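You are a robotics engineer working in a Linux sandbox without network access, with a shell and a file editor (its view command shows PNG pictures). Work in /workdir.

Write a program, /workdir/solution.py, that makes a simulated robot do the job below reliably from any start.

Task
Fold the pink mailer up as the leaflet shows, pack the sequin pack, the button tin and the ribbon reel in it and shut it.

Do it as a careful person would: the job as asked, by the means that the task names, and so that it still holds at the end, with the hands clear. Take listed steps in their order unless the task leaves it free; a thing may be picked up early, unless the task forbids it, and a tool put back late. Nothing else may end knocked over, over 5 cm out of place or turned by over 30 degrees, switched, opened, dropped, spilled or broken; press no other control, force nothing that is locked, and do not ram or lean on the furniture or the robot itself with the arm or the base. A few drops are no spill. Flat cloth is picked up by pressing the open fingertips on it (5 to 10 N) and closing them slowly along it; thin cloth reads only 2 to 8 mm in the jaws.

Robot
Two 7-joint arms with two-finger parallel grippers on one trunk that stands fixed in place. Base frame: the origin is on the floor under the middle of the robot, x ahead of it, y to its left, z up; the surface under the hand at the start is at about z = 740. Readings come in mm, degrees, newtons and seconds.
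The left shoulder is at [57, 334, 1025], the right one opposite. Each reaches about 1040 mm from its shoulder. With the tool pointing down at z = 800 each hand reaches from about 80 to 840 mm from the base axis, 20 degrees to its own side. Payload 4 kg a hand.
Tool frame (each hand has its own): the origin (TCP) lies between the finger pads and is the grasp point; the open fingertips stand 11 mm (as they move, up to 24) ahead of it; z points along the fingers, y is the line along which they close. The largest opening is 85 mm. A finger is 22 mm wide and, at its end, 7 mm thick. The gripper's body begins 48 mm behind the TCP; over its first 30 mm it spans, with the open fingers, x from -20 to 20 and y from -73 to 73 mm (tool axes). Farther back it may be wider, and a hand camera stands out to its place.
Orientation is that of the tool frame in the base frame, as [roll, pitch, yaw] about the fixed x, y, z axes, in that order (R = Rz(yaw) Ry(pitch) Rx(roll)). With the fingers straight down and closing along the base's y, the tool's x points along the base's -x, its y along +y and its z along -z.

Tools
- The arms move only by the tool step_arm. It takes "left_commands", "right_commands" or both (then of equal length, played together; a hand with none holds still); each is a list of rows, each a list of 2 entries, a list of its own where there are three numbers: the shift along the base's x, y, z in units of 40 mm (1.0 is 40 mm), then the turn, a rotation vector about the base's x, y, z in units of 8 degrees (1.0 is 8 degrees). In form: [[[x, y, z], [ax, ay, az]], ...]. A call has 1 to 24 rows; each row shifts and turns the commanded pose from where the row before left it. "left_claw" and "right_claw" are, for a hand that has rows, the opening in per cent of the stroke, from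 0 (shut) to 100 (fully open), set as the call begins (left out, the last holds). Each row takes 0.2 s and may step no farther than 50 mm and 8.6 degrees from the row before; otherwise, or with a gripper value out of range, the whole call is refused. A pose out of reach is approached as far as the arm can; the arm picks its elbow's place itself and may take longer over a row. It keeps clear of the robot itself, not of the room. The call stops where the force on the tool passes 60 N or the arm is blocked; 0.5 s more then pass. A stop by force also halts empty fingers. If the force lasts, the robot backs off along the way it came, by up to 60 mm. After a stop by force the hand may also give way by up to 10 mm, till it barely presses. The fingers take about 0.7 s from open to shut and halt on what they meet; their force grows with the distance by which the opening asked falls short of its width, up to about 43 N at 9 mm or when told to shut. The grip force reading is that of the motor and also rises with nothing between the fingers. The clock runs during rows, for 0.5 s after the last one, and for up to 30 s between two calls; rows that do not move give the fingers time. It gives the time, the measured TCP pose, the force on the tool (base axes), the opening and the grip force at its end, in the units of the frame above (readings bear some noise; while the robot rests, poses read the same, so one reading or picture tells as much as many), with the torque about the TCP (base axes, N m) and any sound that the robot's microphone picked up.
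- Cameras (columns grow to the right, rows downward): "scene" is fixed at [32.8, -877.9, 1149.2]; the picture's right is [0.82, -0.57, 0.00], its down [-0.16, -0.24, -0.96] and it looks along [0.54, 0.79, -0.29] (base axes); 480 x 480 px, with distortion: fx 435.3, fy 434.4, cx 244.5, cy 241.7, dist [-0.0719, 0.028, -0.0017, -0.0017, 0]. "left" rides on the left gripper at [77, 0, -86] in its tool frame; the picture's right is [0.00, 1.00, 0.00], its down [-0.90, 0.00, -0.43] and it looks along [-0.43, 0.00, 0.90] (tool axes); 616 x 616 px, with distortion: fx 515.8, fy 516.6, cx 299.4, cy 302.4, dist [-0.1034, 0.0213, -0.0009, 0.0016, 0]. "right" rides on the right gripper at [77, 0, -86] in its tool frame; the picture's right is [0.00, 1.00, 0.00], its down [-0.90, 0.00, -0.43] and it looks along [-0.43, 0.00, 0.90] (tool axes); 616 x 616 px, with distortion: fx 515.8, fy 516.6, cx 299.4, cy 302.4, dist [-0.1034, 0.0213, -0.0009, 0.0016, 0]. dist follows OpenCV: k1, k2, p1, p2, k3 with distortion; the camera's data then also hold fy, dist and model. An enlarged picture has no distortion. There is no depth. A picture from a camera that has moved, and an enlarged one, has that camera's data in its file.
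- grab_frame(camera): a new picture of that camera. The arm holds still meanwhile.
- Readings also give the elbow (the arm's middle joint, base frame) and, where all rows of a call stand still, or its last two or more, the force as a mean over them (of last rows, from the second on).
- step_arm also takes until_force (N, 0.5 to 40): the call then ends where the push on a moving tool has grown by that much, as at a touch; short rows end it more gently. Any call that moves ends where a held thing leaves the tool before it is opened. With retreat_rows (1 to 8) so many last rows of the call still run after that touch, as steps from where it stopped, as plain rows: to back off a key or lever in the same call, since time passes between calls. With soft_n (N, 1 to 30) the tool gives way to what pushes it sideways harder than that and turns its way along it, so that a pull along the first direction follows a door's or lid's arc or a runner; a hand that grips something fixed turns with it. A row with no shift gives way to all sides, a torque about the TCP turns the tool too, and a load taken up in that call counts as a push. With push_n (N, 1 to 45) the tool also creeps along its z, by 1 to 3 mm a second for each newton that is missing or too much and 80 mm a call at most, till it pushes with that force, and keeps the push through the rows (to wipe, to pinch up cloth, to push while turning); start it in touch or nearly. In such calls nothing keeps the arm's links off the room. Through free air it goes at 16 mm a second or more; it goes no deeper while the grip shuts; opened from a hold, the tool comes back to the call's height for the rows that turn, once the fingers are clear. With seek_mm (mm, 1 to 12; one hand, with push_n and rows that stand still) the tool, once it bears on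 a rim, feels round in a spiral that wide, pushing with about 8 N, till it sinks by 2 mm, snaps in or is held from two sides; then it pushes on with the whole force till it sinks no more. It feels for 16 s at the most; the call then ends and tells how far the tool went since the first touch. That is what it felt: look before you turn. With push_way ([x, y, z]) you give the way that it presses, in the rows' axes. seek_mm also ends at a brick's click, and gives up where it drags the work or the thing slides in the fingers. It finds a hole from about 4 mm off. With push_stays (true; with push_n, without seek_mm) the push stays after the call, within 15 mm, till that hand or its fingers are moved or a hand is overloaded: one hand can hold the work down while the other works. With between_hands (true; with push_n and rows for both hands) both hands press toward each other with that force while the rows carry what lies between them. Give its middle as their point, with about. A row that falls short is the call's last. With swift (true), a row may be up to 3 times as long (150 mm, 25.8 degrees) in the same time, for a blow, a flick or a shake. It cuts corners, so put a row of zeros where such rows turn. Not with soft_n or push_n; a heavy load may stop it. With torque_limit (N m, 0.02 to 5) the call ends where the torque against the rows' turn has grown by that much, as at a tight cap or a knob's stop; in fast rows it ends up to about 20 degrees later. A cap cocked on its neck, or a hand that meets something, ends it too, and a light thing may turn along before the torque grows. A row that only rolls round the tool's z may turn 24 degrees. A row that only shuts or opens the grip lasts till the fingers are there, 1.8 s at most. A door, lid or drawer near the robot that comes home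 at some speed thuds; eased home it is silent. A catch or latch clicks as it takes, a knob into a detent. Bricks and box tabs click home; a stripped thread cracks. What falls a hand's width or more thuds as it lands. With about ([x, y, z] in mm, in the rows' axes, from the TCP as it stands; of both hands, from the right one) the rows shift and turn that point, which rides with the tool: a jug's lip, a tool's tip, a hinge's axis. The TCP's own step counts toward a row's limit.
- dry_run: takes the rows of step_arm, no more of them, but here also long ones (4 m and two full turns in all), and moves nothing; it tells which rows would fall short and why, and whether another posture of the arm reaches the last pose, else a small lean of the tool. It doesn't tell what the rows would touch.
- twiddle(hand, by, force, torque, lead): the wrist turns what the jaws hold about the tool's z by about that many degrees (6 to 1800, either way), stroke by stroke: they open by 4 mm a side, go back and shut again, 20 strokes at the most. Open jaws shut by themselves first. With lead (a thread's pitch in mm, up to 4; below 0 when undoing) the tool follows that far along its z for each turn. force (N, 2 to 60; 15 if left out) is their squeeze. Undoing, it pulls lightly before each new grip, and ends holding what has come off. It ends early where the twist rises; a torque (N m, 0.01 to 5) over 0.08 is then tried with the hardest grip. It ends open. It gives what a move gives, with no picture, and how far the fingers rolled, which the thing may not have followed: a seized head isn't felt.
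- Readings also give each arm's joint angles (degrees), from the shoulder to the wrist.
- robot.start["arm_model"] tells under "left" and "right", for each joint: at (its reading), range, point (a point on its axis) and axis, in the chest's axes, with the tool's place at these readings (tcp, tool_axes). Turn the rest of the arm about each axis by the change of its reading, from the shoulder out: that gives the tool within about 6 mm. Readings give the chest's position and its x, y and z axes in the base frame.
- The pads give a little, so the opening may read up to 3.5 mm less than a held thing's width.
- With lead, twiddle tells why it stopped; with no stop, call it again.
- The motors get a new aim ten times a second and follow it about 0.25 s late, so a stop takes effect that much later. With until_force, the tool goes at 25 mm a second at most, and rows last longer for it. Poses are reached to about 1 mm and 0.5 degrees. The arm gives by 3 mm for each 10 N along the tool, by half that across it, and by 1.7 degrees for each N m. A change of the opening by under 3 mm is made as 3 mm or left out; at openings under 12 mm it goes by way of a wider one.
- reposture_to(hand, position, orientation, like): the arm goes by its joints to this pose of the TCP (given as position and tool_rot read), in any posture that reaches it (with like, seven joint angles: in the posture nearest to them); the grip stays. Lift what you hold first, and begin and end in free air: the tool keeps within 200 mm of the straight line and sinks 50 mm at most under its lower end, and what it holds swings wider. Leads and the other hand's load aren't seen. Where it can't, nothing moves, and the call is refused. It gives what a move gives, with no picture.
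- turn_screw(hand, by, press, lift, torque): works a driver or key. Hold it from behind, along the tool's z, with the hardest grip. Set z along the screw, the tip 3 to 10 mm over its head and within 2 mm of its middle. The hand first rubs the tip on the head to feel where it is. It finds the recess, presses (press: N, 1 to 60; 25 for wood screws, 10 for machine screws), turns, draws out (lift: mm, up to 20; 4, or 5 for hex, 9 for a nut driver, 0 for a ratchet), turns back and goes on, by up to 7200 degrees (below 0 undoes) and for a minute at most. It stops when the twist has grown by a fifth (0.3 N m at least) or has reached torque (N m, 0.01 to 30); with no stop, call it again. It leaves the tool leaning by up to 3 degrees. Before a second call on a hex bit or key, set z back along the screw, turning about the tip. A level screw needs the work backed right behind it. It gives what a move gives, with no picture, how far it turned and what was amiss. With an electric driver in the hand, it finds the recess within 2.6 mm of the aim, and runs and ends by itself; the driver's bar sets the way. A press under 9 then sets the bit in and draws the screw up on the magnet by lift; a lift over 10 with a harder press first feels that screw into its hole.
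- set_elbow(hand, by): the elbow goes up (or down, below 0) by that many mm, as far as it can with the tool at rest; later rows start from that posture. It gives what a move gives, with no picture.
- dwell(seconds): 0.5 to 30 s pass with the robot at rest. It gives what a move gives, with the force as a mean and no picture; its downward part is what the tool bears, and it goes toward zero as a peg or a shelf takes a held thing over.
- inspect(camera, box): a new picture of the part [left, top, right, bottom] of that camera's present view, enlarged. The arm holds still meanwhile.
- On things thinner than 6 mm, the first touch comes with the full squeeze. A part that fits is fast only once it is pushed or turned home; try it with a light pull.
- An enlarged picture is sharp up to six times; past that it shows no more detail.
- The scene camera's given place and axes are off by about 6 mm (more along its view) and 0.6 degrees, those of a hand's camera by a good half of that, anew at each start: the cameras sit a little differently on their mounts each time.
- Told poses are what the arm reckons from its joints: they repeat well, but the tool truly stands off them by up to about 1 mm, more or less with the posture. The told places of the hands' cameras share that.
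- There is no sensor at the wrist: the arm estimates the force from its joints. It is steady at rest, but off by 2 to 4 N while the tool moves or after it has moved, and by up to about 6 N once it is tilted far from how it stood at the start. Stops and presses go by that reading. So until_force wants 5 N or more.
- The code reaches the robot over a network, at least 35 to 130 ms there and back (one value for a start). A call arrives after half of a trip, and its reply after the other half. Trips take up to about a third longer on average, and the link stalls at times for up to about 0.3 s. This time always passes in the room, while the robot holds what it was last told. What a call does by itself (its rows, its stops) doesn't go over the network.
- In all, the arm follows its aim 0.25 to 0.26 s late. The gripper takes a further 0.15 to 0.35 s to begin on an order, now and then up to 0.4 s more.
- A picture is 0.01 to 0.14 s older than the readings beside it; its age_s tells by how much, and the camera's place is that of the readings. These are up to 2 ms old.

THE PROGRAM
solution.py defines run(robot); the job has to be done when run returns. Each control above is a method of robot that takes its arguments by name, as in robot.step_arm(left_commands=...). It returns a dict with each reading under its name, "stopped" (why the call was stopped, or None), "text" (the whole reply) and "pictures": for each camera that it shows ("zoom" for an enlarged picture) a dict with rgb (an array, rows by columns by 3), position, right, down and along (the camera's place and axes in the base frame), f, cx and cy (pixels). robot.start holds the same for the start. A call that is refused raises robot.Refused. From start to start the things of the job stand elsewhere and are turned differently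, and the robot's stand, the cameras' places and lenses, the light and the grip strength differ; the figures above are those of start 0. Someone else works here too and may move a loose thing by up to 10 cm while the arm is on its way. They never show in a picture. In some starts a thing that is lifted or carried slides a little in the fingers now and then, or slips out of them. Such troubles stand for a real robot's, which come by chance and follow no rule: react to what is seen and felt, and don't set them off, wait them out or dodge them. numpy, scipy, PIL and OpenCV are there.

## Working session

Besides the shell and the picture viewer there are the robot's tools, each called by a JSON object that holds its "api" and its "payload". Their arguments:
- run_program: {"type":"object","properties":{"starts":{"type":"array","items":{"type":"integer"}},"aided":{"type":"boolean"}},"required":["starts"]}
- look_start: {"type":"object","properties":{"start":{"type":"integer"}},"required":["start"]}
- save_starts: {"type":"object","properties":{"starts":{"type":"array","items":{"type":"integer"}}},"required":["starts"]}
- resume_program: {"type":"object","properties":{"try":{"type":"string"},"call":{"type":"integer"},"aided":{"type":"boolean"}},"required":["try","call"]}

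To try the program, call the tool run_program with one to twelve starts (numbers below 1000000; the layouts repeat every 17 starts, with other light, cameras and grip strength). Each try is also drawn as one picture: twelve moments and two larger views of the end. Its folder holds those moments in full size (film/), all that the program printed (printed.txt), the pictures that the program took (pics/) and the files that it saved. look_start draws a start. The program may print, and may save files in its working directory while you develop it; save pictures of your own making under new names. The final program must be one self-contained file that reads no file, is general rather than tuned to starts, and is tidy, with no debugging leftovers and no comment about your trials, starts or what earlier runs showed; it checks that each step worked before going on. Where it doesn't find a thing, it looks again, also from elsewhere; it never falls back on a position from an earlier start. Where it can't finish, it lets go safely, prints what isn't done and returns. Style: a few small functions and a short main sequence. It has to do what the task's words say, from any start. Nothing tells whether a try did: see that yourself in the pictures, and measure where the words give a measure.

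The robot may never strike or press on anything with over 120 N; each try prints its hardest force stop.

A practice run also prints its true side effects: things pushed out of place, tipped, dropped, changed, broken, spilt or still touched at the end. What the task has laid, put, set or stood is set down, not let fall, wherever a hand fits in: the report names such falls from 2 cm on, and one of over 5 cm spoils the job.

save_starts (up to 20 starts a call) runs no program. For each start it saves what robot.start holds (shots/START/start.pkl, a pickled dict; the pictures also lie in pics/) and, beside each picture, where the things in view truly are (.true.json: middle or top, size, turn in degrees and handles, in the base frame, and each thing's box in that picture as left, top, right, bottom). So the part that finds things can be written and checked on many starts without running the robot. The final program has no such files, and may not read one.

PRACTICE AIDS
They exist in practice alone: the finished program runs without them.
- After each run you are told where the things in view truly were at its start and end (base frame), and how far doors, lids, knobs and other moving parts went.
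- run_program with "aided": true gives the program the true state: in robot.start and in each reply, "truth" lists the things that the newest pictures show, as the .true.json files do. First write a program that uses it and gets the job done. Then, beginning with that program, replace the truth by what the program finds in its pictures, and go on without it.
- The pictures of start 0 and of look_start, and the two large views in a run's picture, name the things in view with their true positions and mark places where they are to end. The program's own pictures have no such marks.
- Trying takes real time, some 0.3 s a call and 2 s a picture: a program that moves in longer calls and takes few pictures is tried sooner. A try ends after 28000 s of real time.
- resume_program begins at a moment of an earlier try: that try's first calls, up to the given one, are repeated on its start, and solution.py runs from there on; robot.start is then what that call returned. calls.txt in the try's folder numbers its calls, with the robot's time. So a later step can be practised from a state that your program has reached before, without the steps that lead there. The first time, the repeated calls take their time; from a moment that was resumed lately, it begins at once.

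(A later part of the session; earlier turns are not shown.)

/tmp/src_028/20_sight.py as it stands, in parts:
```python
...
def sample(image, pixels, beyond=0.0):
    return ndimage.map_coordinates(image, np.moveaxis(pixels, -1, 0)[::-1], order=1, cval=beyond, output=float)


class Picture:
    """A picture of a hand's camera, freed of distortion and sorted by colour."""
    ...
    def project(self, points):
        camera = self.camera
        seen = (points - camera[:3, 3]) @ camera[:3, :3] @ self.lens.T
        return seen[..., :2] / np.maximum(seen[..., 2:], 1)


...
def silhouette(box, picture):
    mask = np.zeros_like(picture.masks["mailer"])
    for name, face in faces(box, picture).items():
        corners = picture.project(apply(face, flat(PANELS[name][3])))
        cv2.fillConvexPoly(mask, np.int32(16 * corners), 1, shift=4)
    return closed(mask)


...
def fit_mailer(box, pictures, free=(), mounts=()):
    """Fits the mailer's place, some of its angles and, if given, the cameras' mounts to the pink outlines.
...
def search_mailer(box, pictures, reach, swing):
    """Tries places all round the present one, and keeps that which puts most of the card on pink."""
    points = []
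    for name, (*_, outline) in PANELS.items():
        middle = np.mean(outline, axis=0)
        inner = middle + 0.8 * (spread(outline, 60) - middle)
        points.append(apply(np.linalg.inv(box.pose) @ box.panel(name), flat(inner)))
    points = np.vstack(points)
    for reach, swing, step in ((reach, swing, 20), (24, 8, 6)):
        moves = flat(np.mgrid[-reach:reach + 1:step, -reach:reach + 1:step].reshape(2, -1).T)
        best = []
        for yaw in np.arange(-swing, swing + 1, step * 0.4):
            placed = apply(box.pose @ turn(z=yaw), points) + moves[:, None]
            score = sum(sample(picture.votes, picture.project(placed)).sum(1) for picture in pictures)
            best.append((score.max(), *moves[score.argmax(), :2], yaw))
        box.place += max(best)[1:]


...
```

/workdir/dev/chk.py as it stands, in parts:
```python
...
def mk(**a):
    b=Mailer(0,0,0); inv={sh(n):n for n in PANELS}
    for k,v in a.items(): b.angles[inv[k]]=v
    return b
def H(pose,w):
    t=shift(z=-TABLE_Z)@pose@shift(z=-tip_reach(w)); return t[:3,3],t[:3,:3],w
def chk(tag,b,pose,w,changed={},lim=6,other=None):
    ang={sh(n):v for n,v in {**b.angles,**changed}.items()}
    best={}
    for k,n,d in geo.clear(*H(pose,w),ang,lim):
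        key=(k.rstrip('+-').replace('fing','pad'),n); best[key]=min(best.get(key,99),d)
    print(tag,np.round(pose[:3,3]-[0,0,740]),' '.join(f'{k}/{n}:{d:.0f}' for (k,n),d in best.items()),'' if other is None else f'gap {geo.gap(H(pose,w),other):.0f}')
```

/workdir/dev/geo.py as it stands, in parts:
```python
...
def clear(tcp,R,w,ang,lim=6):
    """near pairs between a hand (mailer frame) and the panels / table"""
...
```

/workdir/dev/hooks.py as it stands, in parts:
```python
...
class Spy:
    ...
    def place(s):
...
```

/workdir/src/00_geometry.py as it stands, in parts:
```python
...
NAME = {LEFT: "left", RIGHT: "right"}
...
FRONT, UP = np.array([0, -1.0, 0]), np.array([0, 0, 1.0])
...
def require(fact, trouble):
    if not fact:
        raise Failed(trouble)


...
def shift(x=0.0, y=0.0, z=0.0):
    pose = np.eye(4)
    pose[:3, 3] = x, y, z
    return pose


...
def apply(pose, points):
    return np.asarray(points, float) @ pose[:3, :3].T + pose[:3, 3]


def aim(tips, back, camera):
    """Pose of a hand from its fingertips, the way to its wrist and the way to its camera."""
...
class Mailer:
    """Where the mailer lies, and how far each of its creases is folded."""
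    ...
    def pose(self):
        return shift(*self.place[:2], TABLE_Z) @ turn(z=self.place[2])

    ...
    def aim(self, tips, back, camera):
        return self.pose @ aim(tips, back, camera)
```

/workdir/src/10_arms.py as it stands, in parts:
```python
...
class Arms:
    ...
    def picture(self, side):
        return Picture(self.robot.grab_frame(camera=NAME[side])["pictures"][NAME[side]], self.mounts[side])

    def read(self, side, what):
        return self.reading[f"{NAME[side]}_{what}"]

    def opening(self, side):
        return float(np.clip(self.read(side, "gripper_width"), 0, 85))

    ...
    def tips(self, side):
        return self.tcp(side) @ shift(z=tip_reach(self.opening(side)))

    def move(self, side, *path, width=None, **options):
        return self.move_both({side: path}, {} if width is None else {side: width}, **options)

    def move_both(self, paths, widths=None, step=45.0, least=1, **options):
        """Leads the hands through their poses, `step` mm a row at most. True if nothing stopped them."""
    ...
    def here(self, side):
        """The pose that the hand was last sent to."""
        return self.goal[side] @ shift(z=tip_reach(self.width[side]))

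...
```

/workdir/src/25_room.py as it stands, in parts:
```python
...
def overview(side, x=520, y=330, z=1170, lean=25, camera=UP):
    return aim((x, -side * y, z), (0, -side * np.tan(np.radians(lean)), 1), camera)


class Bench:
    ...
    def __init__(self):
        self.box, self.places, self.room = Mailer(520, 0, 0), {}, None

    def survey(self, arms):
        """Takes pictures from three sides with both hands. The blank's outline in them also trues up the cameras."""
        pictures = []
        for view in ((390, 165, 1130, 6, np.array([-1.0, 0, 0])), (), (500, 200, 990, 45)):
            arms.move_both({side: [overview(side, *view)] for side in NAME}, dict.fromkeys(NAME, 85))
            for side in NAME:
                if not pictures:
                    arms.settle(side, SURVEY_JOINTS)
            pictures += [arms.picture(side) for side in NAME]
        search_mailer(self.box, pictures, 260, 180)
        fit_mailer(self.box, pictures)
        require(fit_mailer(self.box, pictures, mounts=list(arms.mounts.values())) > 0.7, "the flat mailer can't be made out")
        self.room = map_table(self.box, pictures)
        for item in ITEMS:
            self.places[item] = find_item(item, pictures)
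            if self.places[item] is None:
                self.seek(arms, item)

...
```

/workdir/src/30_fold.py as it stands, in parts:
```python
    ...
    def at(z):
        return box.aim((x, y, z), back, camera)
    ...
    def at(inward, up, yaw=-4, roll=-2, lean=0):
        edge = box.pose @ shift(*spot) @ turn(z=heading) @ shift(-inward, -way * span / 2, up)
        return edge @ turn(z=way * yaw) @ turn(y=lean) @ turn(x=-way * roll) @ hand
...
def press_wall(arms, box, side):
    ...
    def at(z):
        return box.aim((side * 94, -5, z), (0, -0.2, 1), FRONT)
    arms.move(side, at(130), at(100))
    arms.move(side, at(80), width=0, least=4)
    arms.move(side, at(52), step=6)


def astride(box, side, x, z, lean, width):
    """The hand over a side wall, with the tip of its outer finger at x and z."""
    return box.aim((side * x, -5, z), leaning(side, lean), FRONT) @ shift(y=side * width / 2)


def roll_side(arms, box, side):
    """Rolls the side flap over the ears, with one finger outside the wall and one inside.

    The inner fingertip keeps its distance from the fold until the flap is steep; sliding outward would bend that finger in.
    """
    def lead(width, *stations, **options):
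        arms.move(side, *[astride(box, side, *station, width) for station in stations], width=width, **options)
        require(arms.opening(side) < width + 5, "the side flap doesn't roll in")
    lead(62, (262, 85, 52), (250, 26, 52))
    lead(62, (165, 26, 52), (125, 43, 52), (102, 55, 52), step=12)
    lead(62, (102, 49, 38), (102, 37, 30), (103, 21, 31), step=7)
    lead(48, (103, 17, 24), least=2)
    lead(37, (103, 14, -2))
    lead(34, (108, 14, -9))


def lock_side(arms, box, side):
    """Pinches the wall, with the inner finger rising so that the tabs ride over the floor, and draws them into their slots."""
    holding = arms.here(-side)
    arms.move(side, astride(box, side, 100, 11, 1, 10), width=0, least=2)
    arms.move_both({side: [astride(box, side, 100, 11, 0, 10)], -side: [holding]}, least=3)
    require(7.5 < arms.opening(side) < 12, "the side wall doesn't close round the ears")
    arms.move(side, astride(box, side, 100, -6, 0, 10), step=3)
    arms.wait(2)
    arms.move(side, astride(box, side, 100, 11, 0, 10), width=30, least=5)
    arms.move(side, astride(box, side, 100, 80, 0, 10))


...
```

```bash
cd /workdir/runs && sed -n "/STAGE pack/,\$p" 030_start0/log.txt | sed -E 's/ t[0-9]+ / /' | cut -c1-170 | head -24; grep -h -E "FAILED|END" 030_start{0,2,9}/log.txt | cut -c1-150
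```

```text
STAGE pack sequin pack after call 261
262 pick_up l(-320,-81,59) F1,0,-1 w85.0 
264 pick_up l(-321,-81,30) F1,1,-1 
265 pick_up l(-321,-81,7) F-0,1,-1 
266 pick_up l(-321,-81,8) F1,2,-1 w73.8 
267 put_in l(-216,-32,32) F2,-0,0 M587,-123,948,57,90
268 put_in l(-2,29,18) F2,1,-1 M587,-124,948,57,90
269 set_down l(-1,29,6) F0,0,0 
270 set_down l(0,30,5) F0,-1,0 w83.3 
271 set_down l(-1,21,33) F1,1,-1 M587,-123,948,57,90
272 put_in l(-200,-35,170) F1,0,-1 
273 rest l(-210,-17,235) F1,-1,-1 M587,-124,948,57,90
274 rest l(-210,-17,235) F0,-1,-0 w83.3 M587,-123,948,57,90
275 rest l(-209,-18,235) F0,-2,-1 
277 look l(-209,-17,355) F1,-2,-1 
279 look l(-209,-17,455) F1,-5,-2 M587,-124,948,57,90
280 look M587,-123,948,57,90
  SEEN 478,164,-91 err -101.8,278.5,-175.6
FAILED pack sequin pack Failed("the mailer can't be made out")
281 rest l(-208,-17,235) F-0,-1,1 M587,-124,948,57,90
282 rest l(-208,-17,235) F0,-1,0 w83.3 
283 rest r(209,-12,235) F0,-1,-1 M587,-123,948,57,90
284 rest r(209,-12,235) F1,-1,-1 w85.0 
285 rest r(209,-12,235) F0,-1,-1 
FAILED close_side 1 Failed("the side flap doesn't roll in")
FAILED pack sequin pack Failed("the mailer can't be made out")
FAILED pack sequin pack Failed("the mailer can't be made out")
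FAILED pack sequin pack Failed("the mailer can't be made out")
FAILED pack sequin pack Failed("the mailer can't be made out")
END 336 25 cpu s
FAILED close_side 1 Failed("the side flap doesn't roll in")
END 365 18 cpu s
FAILED survey Failed("the flat mailer can't be made out")
FAILED survey Failed("the flat mailer can't be made out")
FAILED survey Failed("the flat mailer can't be made out")
FAILED survey Failed("the flat mailer can't be made out")
END 62 13 cpu s
```

```bash
cd /workdir/runs && sed -n "/STAGE raise_side -1/,/STAGE pack/p" 030_start0/log.txt | sed -E 's/ t[0-9]+ / /' | cut -c1-150 | grep -v -E " (look|pry) " | tail -36; echo == 2; sed -n "/STAGE close_side 1/,/STAGE pack/p" 030_start2/log.txt | sed -E 's/ t[0-9]+ / /' | cut -c1-130 | grep -E "roll|click|FAIL|raise_side [lr]"
```

```text
228 rest l(-209,-17,235) F-0,-1,-0 w84.7 
  SEEN 478,164,-91 err -0.6,0.2,0.3 Lo=44/44
230 ease_off r(10,-5,19) F0,-1,-0 M478,164,741,-91,0
231 rest r(209,-13,235) F2,-2,-1 
232 rest r(209,-12,234) F2,-2,-0 w85.0 
233 rest r(210,-12,235) F2,-2,0 
STAGE close_side -1 after call 233
234 press_wall r(93,-5,100) F1,-2,-1 
235 press_wall r(94,-5,80) F0,-1,-1 w0.0 
236 press_wall r(92,-4,67) F7,-6,25 Rt=94
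  SEEN 478,164,-91 err -0.3,0.9,-0.1
238 roll_side l(-230,-5,50) F1,-1,0 w61.9 
239 roll_side l(-83,-4,80) F-2,-0,-0 w63.3 Lt=25 Li=12 Lo=90 Lfe=90 Lbe=90
240 roll_side l(-76,-5,37) F1,-1,2 w61.9 Lt=95 Li=10
241 roll_side l(-81,-4,27) F5,-1,1 w48.3 Lt=98 Li=32 Lo=89
242 roll_side l(-84,-5,13) F1,-1,-0 w37.4 Li=56
243 roll_side l(-90,-4,12) F3,1,-1 w35.7 M479,164,741,-91,0 Li=64
244 lock_side l(-99,-4,12) F1,-0,-2 w9.1 r(89,-3,68) F2,-1,1 M479,168,742,-91,0 Lt=71 Li=109 Rt=93 stopped in row 2 (left hand): the held thing left t
245 lock_side l(-98,-4,12) F-6,1,1 r(89,-3,67) F0,-3,24 M479,168,741,-91,0 Lo=90 Rt=94
246 lock_side l(-98,-4,12) F-9,-9,41 M479,167,741,-91,0 Lt=72 Li=108
247 lock_side Lt=77 Li=104
248 lock_side l(-93,-5,11) F-0,0,-2 w30.1 M479,167,742,-91,0 Lt=78 Li=101
249 lock_side l(-95,-5,81) F2,1,-1 
250 press_wall l(-93,-5,100) F1,-1,-1 
251 press_wall l(-93,-5,81) F1,0,-0 w0.0 
252 press_wall l(-87,-4,60) F9,-2,16 M479,167,741,-91,0 Lt=95 Li=85 heard: click, click
253 close_side 
254 ease_off l(-87,-5,86) F10,-0,-4 M479,176,755,-90,8
255 rest l(-208,-17,236) F1,-2,-1 r(94,-4,51) F-1,-1,0 M488,139,833,-102,70 F=89 B=89 Ri=85
256 rest l(-209,-17,235) F1,-4,1 w85.0 
257 rest l(-210,-17,235) F1,-2,-1 
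258 ease_off r(95,-4,86) F1,-1,-0 
259 rest r(210,-13,234) F1,-1,-1 M554,-63,938,112,86 lid=0
260 rest r(211,-12,233) F3,-1,-1 w85.0 M592,-126,951,55,94
261 rest r(209,-12,235) F2,-1,-1 M587,-124,948,57,90
STAGE pack sequin pack after call 261
== 2
157 roll_side r(231,-4,50) F-1,1,1 w62.4 Ro=38
158 roll_side r(86,-4,90) F5,-0,15 w71.1 M471,170,741,-88,0 Rt=-8 Ri=-10 Ro=90 Rfe=90 Rbe=90
FAILED close_side 1 Failed("the side flap doesn't roll in")
179 roll_side r(231,-5,50) F-1,-0,2 w62.4 Ro=42
180 roll_side r(83,-5,80) F3,1,-1 w62.7 M467,169,742,-87,0 Rt=27 Ri=16 Ro=90 Rfe=90 Rbe=90
181 roll_side r(76,-5,38) F-1,-1,3 w62.4 M467,169,741,-87,0 Rt=90 Ri=14
182 roll_side r(81,-6,27) F-1,1,3 w48.9 Rt=97 Ri=32 Ro=89
183 roll_side r(84,-5,14) F-0,-1,2 w37.2 Ri=56
184 roll_side r(91,-5,12) F-1,1,2 w34.5 Rt=94 Ri=67
189 lock_side r(96,-5,11) F-1,-2,-1 w30.3 Ri=100 heard: click, click
213 raise_side l(-110,-1,47) F-2,-1,-5 Lt=-0 Li=1 Lo=87 Lfe=89 Lbe=89
215 raise_side l(-265,-1,84) F1,0,-2 Lfe=84 Lbe=84
227 roll_side l(-231,-6,50) F1,1,-4 w62.4 
228 roll_side l(-84,-6,79) F-4,-2,-4 w63.9 Lt=24 Li=12 Lo=90 Lfe=90 Lbe=90
229 roll_side l(-76,-5,37) F-0,-1,-1 w62.4 Lt=94 Li=10
230 roll_side l(-81,-5,27) F2,-1,-1 w49.2 Lt=98 Li=32 Lo=89
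231 roll_side l(-84,-6,13) F2,-1,-2 w37.2 M469,169,741,-87,0 Li=56
232 roll_side l(-90,-5,12) F1,-2,-0 w36.0 Li=63
235 lock_side l(-97,-4,7) F-4,-4,28 Lt=81 Li=99 Lo=90 heard: click, click
```

```bash
cd /workdir/runs && ls 030_start9/pics | head -14; python3 - <<'E'
import cv2,glob,numpy as np
f=sorted(glob.glob('/workdir/runs/030_start9/pics/*.png')); f=[x for x in f if '000_' not in x][:6]; print(f)
ims=[cv2.resize(cv2.imread(x),(400,400)) for x in f]
cv2.imwrite('/workdir/dev/a.png',np.vstack([np.hstack(ims[0::2]),np.hstack(ims[1::2])]))
E
```

```text
000_left.json
000_left.png
000_right.json
000_right.png
000_scene.json
000_scene.png
005_left.json
005_left.png
006_right.json
006_right.png
008_left.json
008_left.png
009_right.json
009_right.png
['/workdir/runs/030_start9/pics/005_left.png', '/workdir/runs/030_start9/pics/006_right.png', '/workdir/runs/030_start9/pics/008_left.png', '/workdir/runs/030_start9/pics/009_right.png', '/workdir/runs/030_start9/pics/011_left.png', '/workdir/runs/030_start9/pics/012_right.png']
```

View /workdir/dev/a.png

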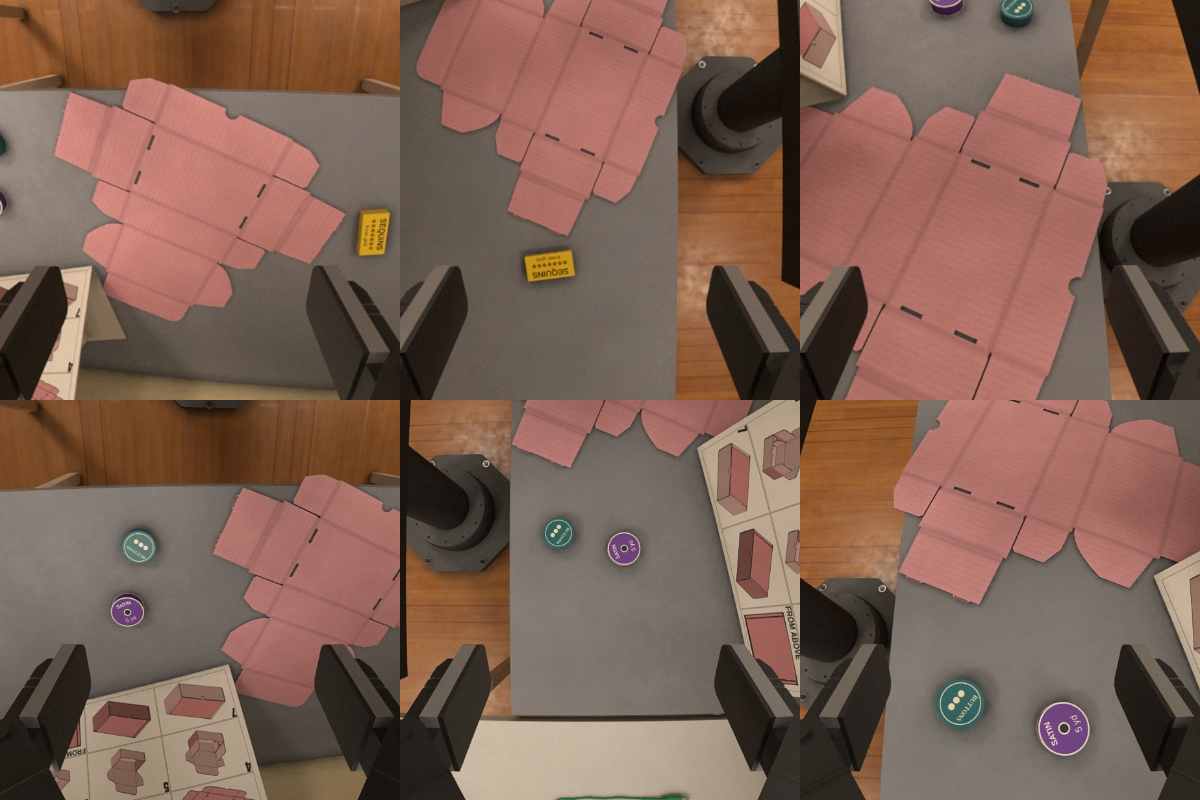

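```bash
cd /workdir && cat runs/030_start9/pics/005_left.json | head -c 600; echo; cat > dev/replay.py <<'E'
import sys,glob,json,cv2,numpy as np
exec(''.join(open(f).read() for f in sorted(glob.glob('/workdir/src/[0-9]*.py'))))
def load(f):
    d=json.load(open(f[:-4]+'.json')); d['rgb']=cv2.imread(f)[...,::-1].copy()
    for k in('position','right','down','along'): d[k]=np.array(d[k])
    return d
def pics(run): return [f for f in sorted(glob.glob(f'/workdir/runs/{run}/pics/*.png')) if '/000_' not in f and ('left' in f or 'right' in f)]
def overlay(box,p,f,size=400):
    im=cv2.imread(f); d=load(f); im=cv2.undistort(im,p.lens,np.array(d['dist'],float))
    im[p.masks['mailer']>0]=im[p.masks['mailer']>0]//2+np.uint8([0,0,127])
    for c in cv2.findContours(silhouette(box,p),cv2.RETR_LIST,cv2.CHAIN_APPROX_NONE)[0]: cv2.polylines(im,[c],True,(0,255,0),1)
    return cv2.resize(im,(size,size),interpolation=cv2.INTER_AREA)
E
cat > /tmp/s9.py <<'E'
exec(open('/workdir/dev/replay.py').read())
F=pics('030_start9')[:6]; M={'left':np.zeros(6),'right':np.zeros(6)}
P=[Picture(load(f),M['left' if 'left' in f else 'right']) for f in F]
b=Mailer(520,0,0); search_mailer(b,P,260,180); print(b.place); print(fit_mailer(b,P),b.place); print(fit_mailer(b,P,mounts=list(M.values())),b.place,M)
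ims=[overlay(b,p,f,330) for p,f in zip(P,F)]
cv2.imwrite('/workdir/dev/a.png',np.vstack([np.hstack(ims[0::2]),np.hstack(ims[1::2])]))
E
python3 /tmp/s9.py
```

```text
{"position": [312.9, 175.8, 1226.9], "right": [0.001, 0.9944, -0.105], "down": [0.902, 0.0444, 0.4295], "along": [0.4318, -0.0952, -0.8969], "f": 515.8, "cx": 299.4, "cy": 302.4, "fy": 516.6, "dist": [-0.1034, 0.0213, -0.0009, 0.0016, 0], "model": "radial", "age_s": 0.074}
[566.   48.    5.6]
0.1185743660041124 [568.59396984  47.71825268   6.3806265 ]
0.1424561403508772 [565.09969229  47.10814638   7.07736057] {'left': array([ 2.0584508 , -2.85804339, 15.64450482,  0.56994319,  0.26470423,
        0.13604868]), 'right': array([-0.20541819,  0.67844788, 10.44828662, -0.26081023, -0.32524963,
        0.37583718])}
```

View /workdir/dev/a.png

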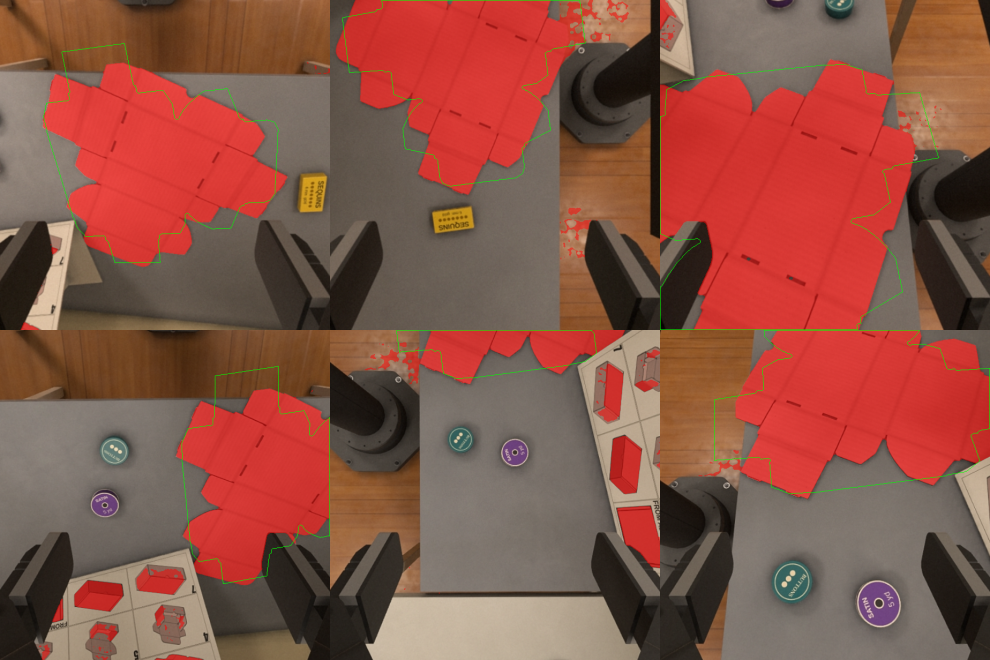

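```bash
cd /workdir && python3 - <<'E'
p='src/20_sight.py'; s=open(p).read()
s=s.replace("score = sum(sample(picture.votes, picture.project(placed)).sum(1) for picture in pictures)","score = np.clip(sum(sample(picture.votes, picture.project(placed)) for picture in pictures), -1, 1).sum(1)")
open(p,'w').write(s)
p='src/25_room.py'; s=open(p).read()
s=s.replace('''        pictures = []
        for view in ((390, 165, 1130, 6, np.array([-1.0, 0, 0])), (), (500, 200, 990, 45)):
            arms.move_both({side: [overview(side, *view)] for side in NAME}, dict.fromkeys(NAME, 85))
''','''        pictures, elsewhere = [], shift(x=-25 * self.surveys, z=15 * self.surveys)
        self.surveys += 1
        self.box.place[:], arms.mounts = (520, 0, 0), {side: np.zeros(6) for side in NAME}
        for view in ((390, 165, 1130, 6, np.array([-1.0, 0, 0])), (), (500, 200, 990, 45)):
            arms.move_both({side: [elsewhere @ overview(side, *view)] for side in NAME}, dict.fromkeys(NAME, 85))
''').replace("self.box, self.places, self.room = Mailer(520, 0, 0), {}, None","self.box, self.places, self.room, self.surveys = Mailer(520, 0, 0), {}, None, 0")
open(p,'w').write(s)
p='src/30_fold.py'; s=open(p).read()
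s=s.replace('''    lead(62, (262, 85, 52), (250, 26, 52))
    lead(62, (165, 26, 52), (125, 43, 52), (102, 55, 52), step=12)
    lead(62, (102, 49, 38), (102, 37, 30), (103, 21, 31), step=7)
''','''    lead(44, (266, 95, 52), (260, 33, 52))
    lead(44, *[(x, z, 52) for x, z in ((222, 16), (203, 43), (177, 61), (149, 71))], step=14)
    lead(62, (128, 60, 52), (102, 55, 52), step=10)
    lead(62, (102, 49, 38), (102, 37, 30), (103, 21, 31), step=7)
''')
s=s.replace('''        return box.aim((side * 94, -5, z), (0, -0.2, 1), FRONT)
    arms.move(side, at(130), at(100))
    arms.move(side, at(80), width=0, least=4)
    arms.move(side, at(52), step=6)
''','''        return box.aim((side * 96, -8, z), (0, -0.1, 1), np.array([-side, 0, 0.0]))
    arms.move(side, at(125), at(80), width=0)
    arms.move(side, at(52), step=6)
''')
s=s.replace('''    holding = arms.here(-side)
    arms.move(side, astride(box, side, 100, 11, 1, 10), width=0, least=2)
    arms.move_both({side: [astride(box, side, 100, 11, 0, 10)], -side: [holding]}, least=3)
    require(7.5 < arms.opening(side) < 12, "the side wall doesn't close round the ears")
''','''    holding, held = arms.here(-side), arms.tips(-side)
    arms.move(side, astride(box, side, 100, 11, 1, 10), width=0, least=2)
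    slid = (arms.tips(-side) - held)[:2, 3]
    box.place[:2] += box.pose[:2, 0] * (apply(np.linalg.inv(box.pose), arms.tips(side)[:3, 3])[0] - side * 95)
    arms.move_both({side: [astride(box, side, 100, 11, 0, 10)], -side: [shift(*slid) @ holding]}, least=3)
    require(7.5 < arms.opening(side) < 12, "the side wall doesn't close round the ears")
''')
s=s.replace("    arms.move(side, astride(box, side, 100, 80, 0, 10))\n","    arms.move(side, astride(box, side, 100, 95, 0, 10))\n")
open(p,'w').write(s)
E
cat > /tmp/s9.py <<'E'
exec(open('/workdir/dev/replay.py').read())
import re,time
for run in sorted(glob.glob('/workdir/runs/0{28,30}*'))+sorted(glob.glob('/workdir/runs/028*')+glob.glob('/workdir/runs/030*')):
    F=pics(run.split('/')[-1])[:6]; M={'left':np.zeros(6),'right':np.zeros(6)}; t=time.time()
    P=[Picture(load(f),M['left' if 'left' in f else 'right']) for f in F]
    b=Mailer(520,0,0); search_mailer(b,P,260,180); p0=b.place.copy(); fit_mailer(b,P); sh=fit_mailer(b,P,mounts=list(M.values())); print(run[-11:],p0.round(),round(sh,2),b.place.round(1),round(time.time()-t,1))
E
python3 /tmp/s9.py; cat > /tmp/c2.py <<'E'
exec(open('/workdir/dev/chk.py').read())
for Ro in (33,38,46):
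  b=mk(F=89,B=86,Rfe=81,Rbe=81,Lfe=90,Lbe=90,Ro=Ro,Rt=0,Ri=0)
  for x,z in ((260,33),(247,27),(235,22),(222,16)): chk(f'Ro{Ro}',b,astride(b,1,x,z,52,44),44,lim=8)
for (x,z,w) in ((203,43,44),(177,61,44),(149,71,44),(128,60,62)):
  for Ro in range(30,95):
    b=mk(F=89,B=86,Rfe=90,Rbe=90,Ro=Ro)
    if not [1 for k,n,d in geo.clear(*H(astride(b,1,x,z,52,w),w),{'Ro':Ro},0.1) if n[0]=='R' and n[1] in 'oti'] and Ro>45: break
  chk(f'clear at {Ro}',b,astride(b,1,x,z,52,w),w,lim=4)
E
python3 /tmp/c2.py
```

```text
/028_start1 [554.  80. 166.] 0.97 [550.8  78.4 165.4] 3.3
028_start15 [534.   0. -95.] 0.96 [529.4  -2.6 -94. ] 3.2
/028_start4 [566. -20. -77.] 0.95 [563.9 -19.8 -78. ] 3.5
/028_start8 [566.  40.  11.] 0.95 [563.2  40.4  10.7] 3.3
/030_start0 [506. 134. -96.] 0.95 [501.2 138.  -97. ] 3.4
030_start10 [452. -32. -56.] 0.96 [445.8 -30.6 -57.1] 3.9
/030_start2 [494. 134. -61.] 0.93 [491.9 138.2 -61.5] 3.8
/030_start3 [386.  40. -50.] 0.96 [386.3  38.2 -49.7] 3.5
/030_start6 [ 460.  126. -114.] 0.96 [ 459.2  122.2 -113.6] 3.6
/030_start9 [ 526.  140. -114.] 0.93 [ 518.8  135.8 -112.8] 3.4
Ro33 [246.  -5.  50.]  
Ro33 [233.  -5.  44.] pad/Ri:8 
Ro33 [221.  -5.  39.] pad/Ri:-1 
Ro33 [208.  -5.  33.] pad/Ri:-1 
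Ro38 [246.  -5.  50.]  
Ro38 [233.  -5.  44.]  
Ro38 [221.  -5.  39.]  
Ro38 [208.  -5.  33.] pad/Ri:6 
Ro46 [246.  -5.  50.]  
Ro46 [233.  -5.  44.]  
Ro46 [221.  -5.  39.]  
Ro46 [208.  -5.  33.]  
clear at 52 [189.  -5.  60.] pad/Ri:2 
clear at 46 [163.  -5.  78.]  
clear at 55 [135.  -5.  88.] pad/Ri:0 
clear at 65 [109.  -5.  84.] pad/Ro:3 pad/Rt:1 pad/Ri:3 
```

```bash
cd /workdir/runs && grep -E "ITEMS" 030_start2/log.txt | cut -c1-200; sed -n "/STAGE fold_lid_left/,\$p" 030_start2/log.txt | sed -E 's/ t[0-9]+ / /' | cut -c1-170 | grep -v -E " (look|rest) "; grep -h SEEN 030_start{0,2,3,6,10}/log.txt | grep "=" | sed -E 's/.*err [-0-9.,]+ //' | tr '\n' ';' | cut -c1-1500
```

```text
  ITEMS sequin pack:-238,283/-239,282,8 y-155 t0 button tin:439,-99/439,-97,8 y105 t0 ribbon reel:333,-97/334,-96,8 y65 t0
  ITEMS sequin pack:-311,163/-312,162,8 y-155 t0 button tin:465,139/465,140,8 y105 t0 ribbon reel:371,92/371,93,8 y65 t0
  ITEMS sequin pack:-3,26/-1,28,11 y93 t0 button tin:469,125/468,127,8 y105 t0 ribbon reel:373,81/373,82,8 y65 t0
  ITEMS sequin pack:-3,26/-1,28,11 y93 t0 button tin:-56,-18/-56,-18,11 y107 t0 ribbon reel:373,81/373,82,8 y65 t0
  ITEMS sequin pack:-3,26/-2,30,11 y93 t0 button tin:-55,-18/-56,-18,11 y107 t0 ribbon reel:22,-18/22,-17,11 y66 t0
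  ITEMS sequin pack:-7,28/-2,29,11 y91 t0 button tin:-58,-19/-56,-18,11 y104 t0 ribbon reel:20,-15/22,-18,11 y63 t0
STAGE fold_lid_left after call 305
306 clamp_wall r(94,-15,85) F-1,-0,1 w32.1 
307 clamp_wall r(95,-15,45) F0,1,1 
308 clamp_wall r(94,-15,45) F0,1,1 w9.6 M469,169,742,-88,0
309 clamp_wall r(94,-15,44) F1,-1,8 M470,170,741,-88,0
  SEEN 470,170,-88 err -0.1,0.5,-0.4
311 crease_tuck l(-190,46,249) F1,-2,-3 w39.9 
312 crease_tuck l(-125,60,237) F0,-1,-6 w39.9 
313 crease_tuck l(-62,60,208) F1,-2,-3 
314 crease_tuck l(-61,60,208) F3,-3,-3 w2.7 M470,170,742,-88,0
315 crease_tuck l(-61,32,172) F1,-3,-0 M472,171,741,-88,0 tuck=103
316 crease_tuck 
317 crease_tuck l(-61,36,196) F1,-1,-3 M471,171,742,-88,0 tuck=54
318 crease_tuck l(-62,36,196) F0,-1,-3 w30.0 M471,171,741,-88,0
319 crease_tuck l(-189,-27,179) F2,-3,-3 
  SEEN 471,171,-88 err -0.2,0.2,-0.0 tuck=53/54
324 fold_wing l(-159,85,135) F-0,-2,-4 w0.0 
325 fold_wing l(-63,34,102) F-2,-2,-3 M471,170,742,-88,1 lid=-2 Lw=142
326 fold_wing M472,170,742,-88,0 Lw=141
327 fold_wing l(-106,31,102) F2,-2,-3 M471,170,741,-88,0 Lw=82
328 fold_wing l(-165,24,138) F2,-3,-3 
  SEEN 471,170,-88 err -0.5,-0.0,-0.1 Lw=86/81
332 fold_lid_left r(96,-17,40) F-0,-0,1 w31.5 Rt=92
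STAGE shut_lid after call 335
336 pin_wall l(-100,-10,72) F0,-2,-1 w6.9 
337 pin_wall l(-95,-9,61) F-7,-6,17 M471,169,741,-88,0
  SEEN 470,169,-88 err -1.5,0.8,-0.7
339 fold_wing r(160,88,133) F-1,3,1 w0.0 
340 fold_wing l(-93,-8,61) F-2,-4,16 r(63,36,104) F1,-1,1 M467,167,741,-91,0 lid=-4 Lt=94 Rw=156
341 fold_wing M467,167,741,-90,0
342 fold_wing r(106,33,103) F-3,-0,2 Rw=91
343 fold_wing r(164,26,140) F-2,1,-0 lid=-1
  SEEN 466,167,-91 err -0.9,0.1,-0.4 Rw=83/91
348 lower_lid r(20,62,227) F-1,2,-1 w37.2 
349 lower_lid r(19,52,174) F1,-1,8 lid=3 tuck=101
350 lower_lid r(19,-26,104) F-1,0,2 M468,167,741,-90,0 lid=54 tuck=112 Lw=92
351 lower_lid r(20,-36,85) F-3,-2,4 M468,166,741,-90,0 lid=67 tuck=106 Lw=93
352 lower_lid r(19,-60,83) F1,1,1 w85.2 M467,166,741,-90,0 lid=72 tuck=102 Lw=95
353 lower_lid r(19,-65,66) F-1,1,4 M468,166,741,-90,0 lid=88 tuck=91 Lw=88
354 shut_lid 
355 ease_off r(20,-65,100) F-1,-1,-1 
359 ease_off l(-95,-10,88) F2,-1,-3 M467,165,741,-90,0 stopped in row 2 (left hand): the held thing left the tool; the commanded pose is now the measured one
  SEEN 467,165,-90 err -0.3,-0.2,-0.2 lid=124/89
  ITEMS sequin pack:-7,28/-2,29,11 y91 button tin:-58,-19/-56,-18,11 y104 t0 ribbon reel:20,-15/22,-18,11 y63 t0
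END 365 18 cpu s
F=84/84;Lw=52/52;B=0/0;B=82/81;Lfe=82/81 Lbe=82/79;Rfe=83/82 Rbe=82/79;Ro=46/46;Ri=0/-17;Ri=0/-17;Ri=0/-17;Lo=44/44;F=84/84;Lw=54/53;B=0/0;B=81/80;Lfe=84/80 Lbe=84/80;Rfe=81/82 Rbe=82/79;Ro=45/45;Lo=44/44;tuck=53/54;Lw=86/81;Rw=83/91;lid=124/89;F=84/84;Lw=52/52;B=0/0;B=82/81;Lfe=80/81 Lbe=81/80;Rfe=84/81 Rbe=82/78;Ro=45/45;F=84/84;Lw=51/51;B=-0/0;B=83/82;Lfe=81/80 Lbe=81/81;Rfe=83/80 Rbe=82/79;Ro=46/46;F=84/84;Lw=51/52;B=0/0;B=81/80;Lfe=84/80 Lbe=82/80;Rfe=82/82 Rbe=81/80;Ro=46/46;
```

View /workdir/runs/030_start2/film.png

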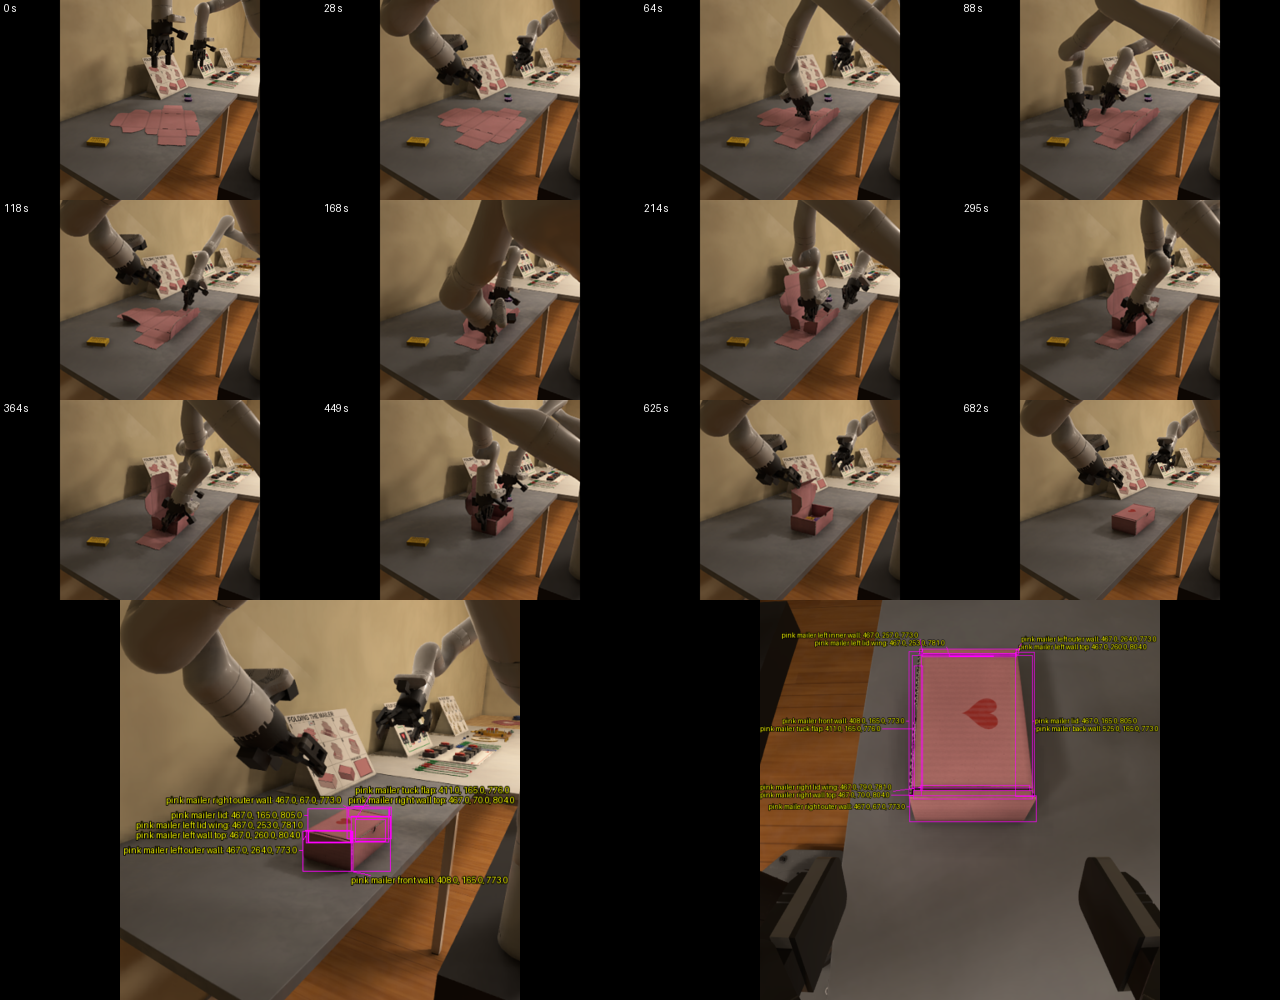

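```bash
cd /workdir && ls && wc -l src/* && cat dev/build.sh && cat dev/t8.py && cat src/90_main.py && cat dev/resume.txt 2>/dev/null
```

```text
dev
pics
runs
shots
solution.py
src
start0
  128 src/00_geometry.py
   81 src/10_arms.py
  209 src/20_sight.py
  213 src/25_room.py
  265 src/30_fold.py
   49 src/40_pack.py
  102 src/50_shut.py
   51 src/90_main.py
 1098 total
#!/bin/bash
# build.sh [test-file] : sources + hooks + test; no argument = final program
cd /workdir; if [ -z "$1" ]; then cat src/[0-9]*.py > solution.py; else cat src/[0-9]*.py dev/hooks.py "$1" > solution.py; fi
# full job through the real main, with logging; works aided or not
import pickle,os,time
def tl(spy,box,tag):
    if 'pink mailer' in spy.fresh:
        e=box.place-spy.place(); e[2]=(e[2]+180)%360-180; A=spy.angles()
        log('  SEEN',fmt(box.place),'err',fmt(e,1),*[f"{short(n)}={box.angles[n]:.0f}/{A[n]:.0f}" for n in A if n in tag or 'pink mailer '+[k for k,v in TRUE.items() if v==n][0] in spy.fresh and abs(box.angles[n]-A[n])>11])
    else: log('  SEEN',fmt(box.place),*[f"{short(n)}={box.angles[n]:.0f}" for n in tag])
def items(spy,bench):
    inv=np.linalg.inv(bench.box.pose); return ' '.join(f"{n}:{fmt(apply(inv,standing(*bench.places[n])[:3,3])[:2])}"+(f"/{fmt(apply(inv,spy.truth[n]['centre']))} y{spy.truth[n]['yaw']:.0f} t{spy.truth[n]['tilt']}" if n in spy.truth else '') for n in ITEMS if bench.places.get(n) is not None)
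def look(arms,box,side,*c):
    try: real_look(arms,box,side,*c)
    finally:
        if 'pink mailer' in arms.robot.truth: arms.robot.save()
        tl(arms.robot,box,c)
real_run,real_insist,RealBench=run,insist,Bench
G={}
def Bench():
    G['bench']=RealBench(); G['spy'].box=G['bench'].box; return G['bench']
def insist(arms,box,step):
    spy=arms.robot; name=step.func.__name__+''.join(f' {a}' for a in step.args if isinstance(a,(int,str)))
    if G.get('skip'):
        if name!=G['skip']: return
        G['skip']=None; st=pickle.load(open(G['state'],'rb')); b=G['bench']
        b.room,b.places,box.place[:],box.angles=st['room'],st['places'],st['place'],st['angles']; arms.mounts=st['mounts']
    if name==G.get('stop'): G['skip']='never'; return
    b=G['bench']; pickle.dump(dict(room=b.room,places=b.places,place=box.place,angles=box.angles,mounts=arms.mounts),open(f"state_{name.replace(' ','_')}.pkl",'wb'))
    log('STAGE',name,'after call',spy.n)
    def logged():
        try: return step()
        except Exception as e: log('FAILED',name,repr(e)); raise
    r=real_insist(arms,box,logged)
    if name.startswith(('pack','shut','lay','survey')): log('  ITEMS',items(spy,b))
    return r
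def run(robot):
    G['spy']=spy=Spy(robot); spy.Refused=robot.Refused
    if os.path.exists('/workdir/dev/resume.txt') and robot.start['time']>1: exec(open('/workdir/dev/resume.txt').read())
    real_run(spy); log('END',spy.n,round(time.process_time()),'cpu s')


# ---------------------------------------------------------------- the job

def let_go(arms):
    """Opens both hands and draws them up out of the work, the one that presses harder last."""
    for side in sorted(NAME, key=lambda side: arms.read(side, "force")[2]):
        if arms.tips(side)[2, 3] < TABLE_Z + 225:
            arms.grip(side, min(arms.opening(side) + 25, 85))
            arms.move(side, shift(z=20) @ arms.here(side) @ shift(z=-110))


def insist(arms, box, step):
    """Tries a step, and again from the hands' resting places if it fails. Returns the last trouble, or None."""
    trouble = None
    for _ in range(4):
        try:
            if trouble:
                let_go(arms)
                for side in NAME:
                    rest(arms, box, side)
            return step()
        except (Failed, arms.robot.Refused) as failure:
            trouble = failure
    return trouble


def run(robot):
    arms, bench = Arms(robot), Bench()
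    box = bench.box
    steps = {
        "find the mailer and the three things": partial(bench.survey, arms),
        "lay the blank ready": partial(lay_ready, arms, bench),
        "raise the front wall": partial(raise_front, arms, box),
        "lift the lid's left wing": partial(raise_handle, arms, box),
        "raise the back wall": partial(raise_back, arms, box),
        **{f"fold the {NAME[side]} ears": partial(fold_ears, arms, box, side) for side in NAME},
        **{f"{verb} the {NAME[side]} wall": partial(step, arms, box, side)
           for side in (RIGHT, LEFT) for verb, step in (("raise", raise_side), ("lock", close_side))},
        **{f"pack the {item}": partial(pack, arms, bench, item) for item in ITEMS},
        "fold the tuck flap and the left wing": partial(fold_lid_left, arms, box),
        "shut the lid": partial(shut_lid, arms, box),
    }
    for done, step in enumerate(steps.values()):
        trouble = insist(arms, box, step)
        if trouble:
            with suppress(Failed, robot.Refused):
                let_go(arms)
            print(f"Stopped, because {trouble}. Not done: {', '.join(list(steps)[done:])}.")
            return
    print("The mailer is folded, packed and shut.")
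```

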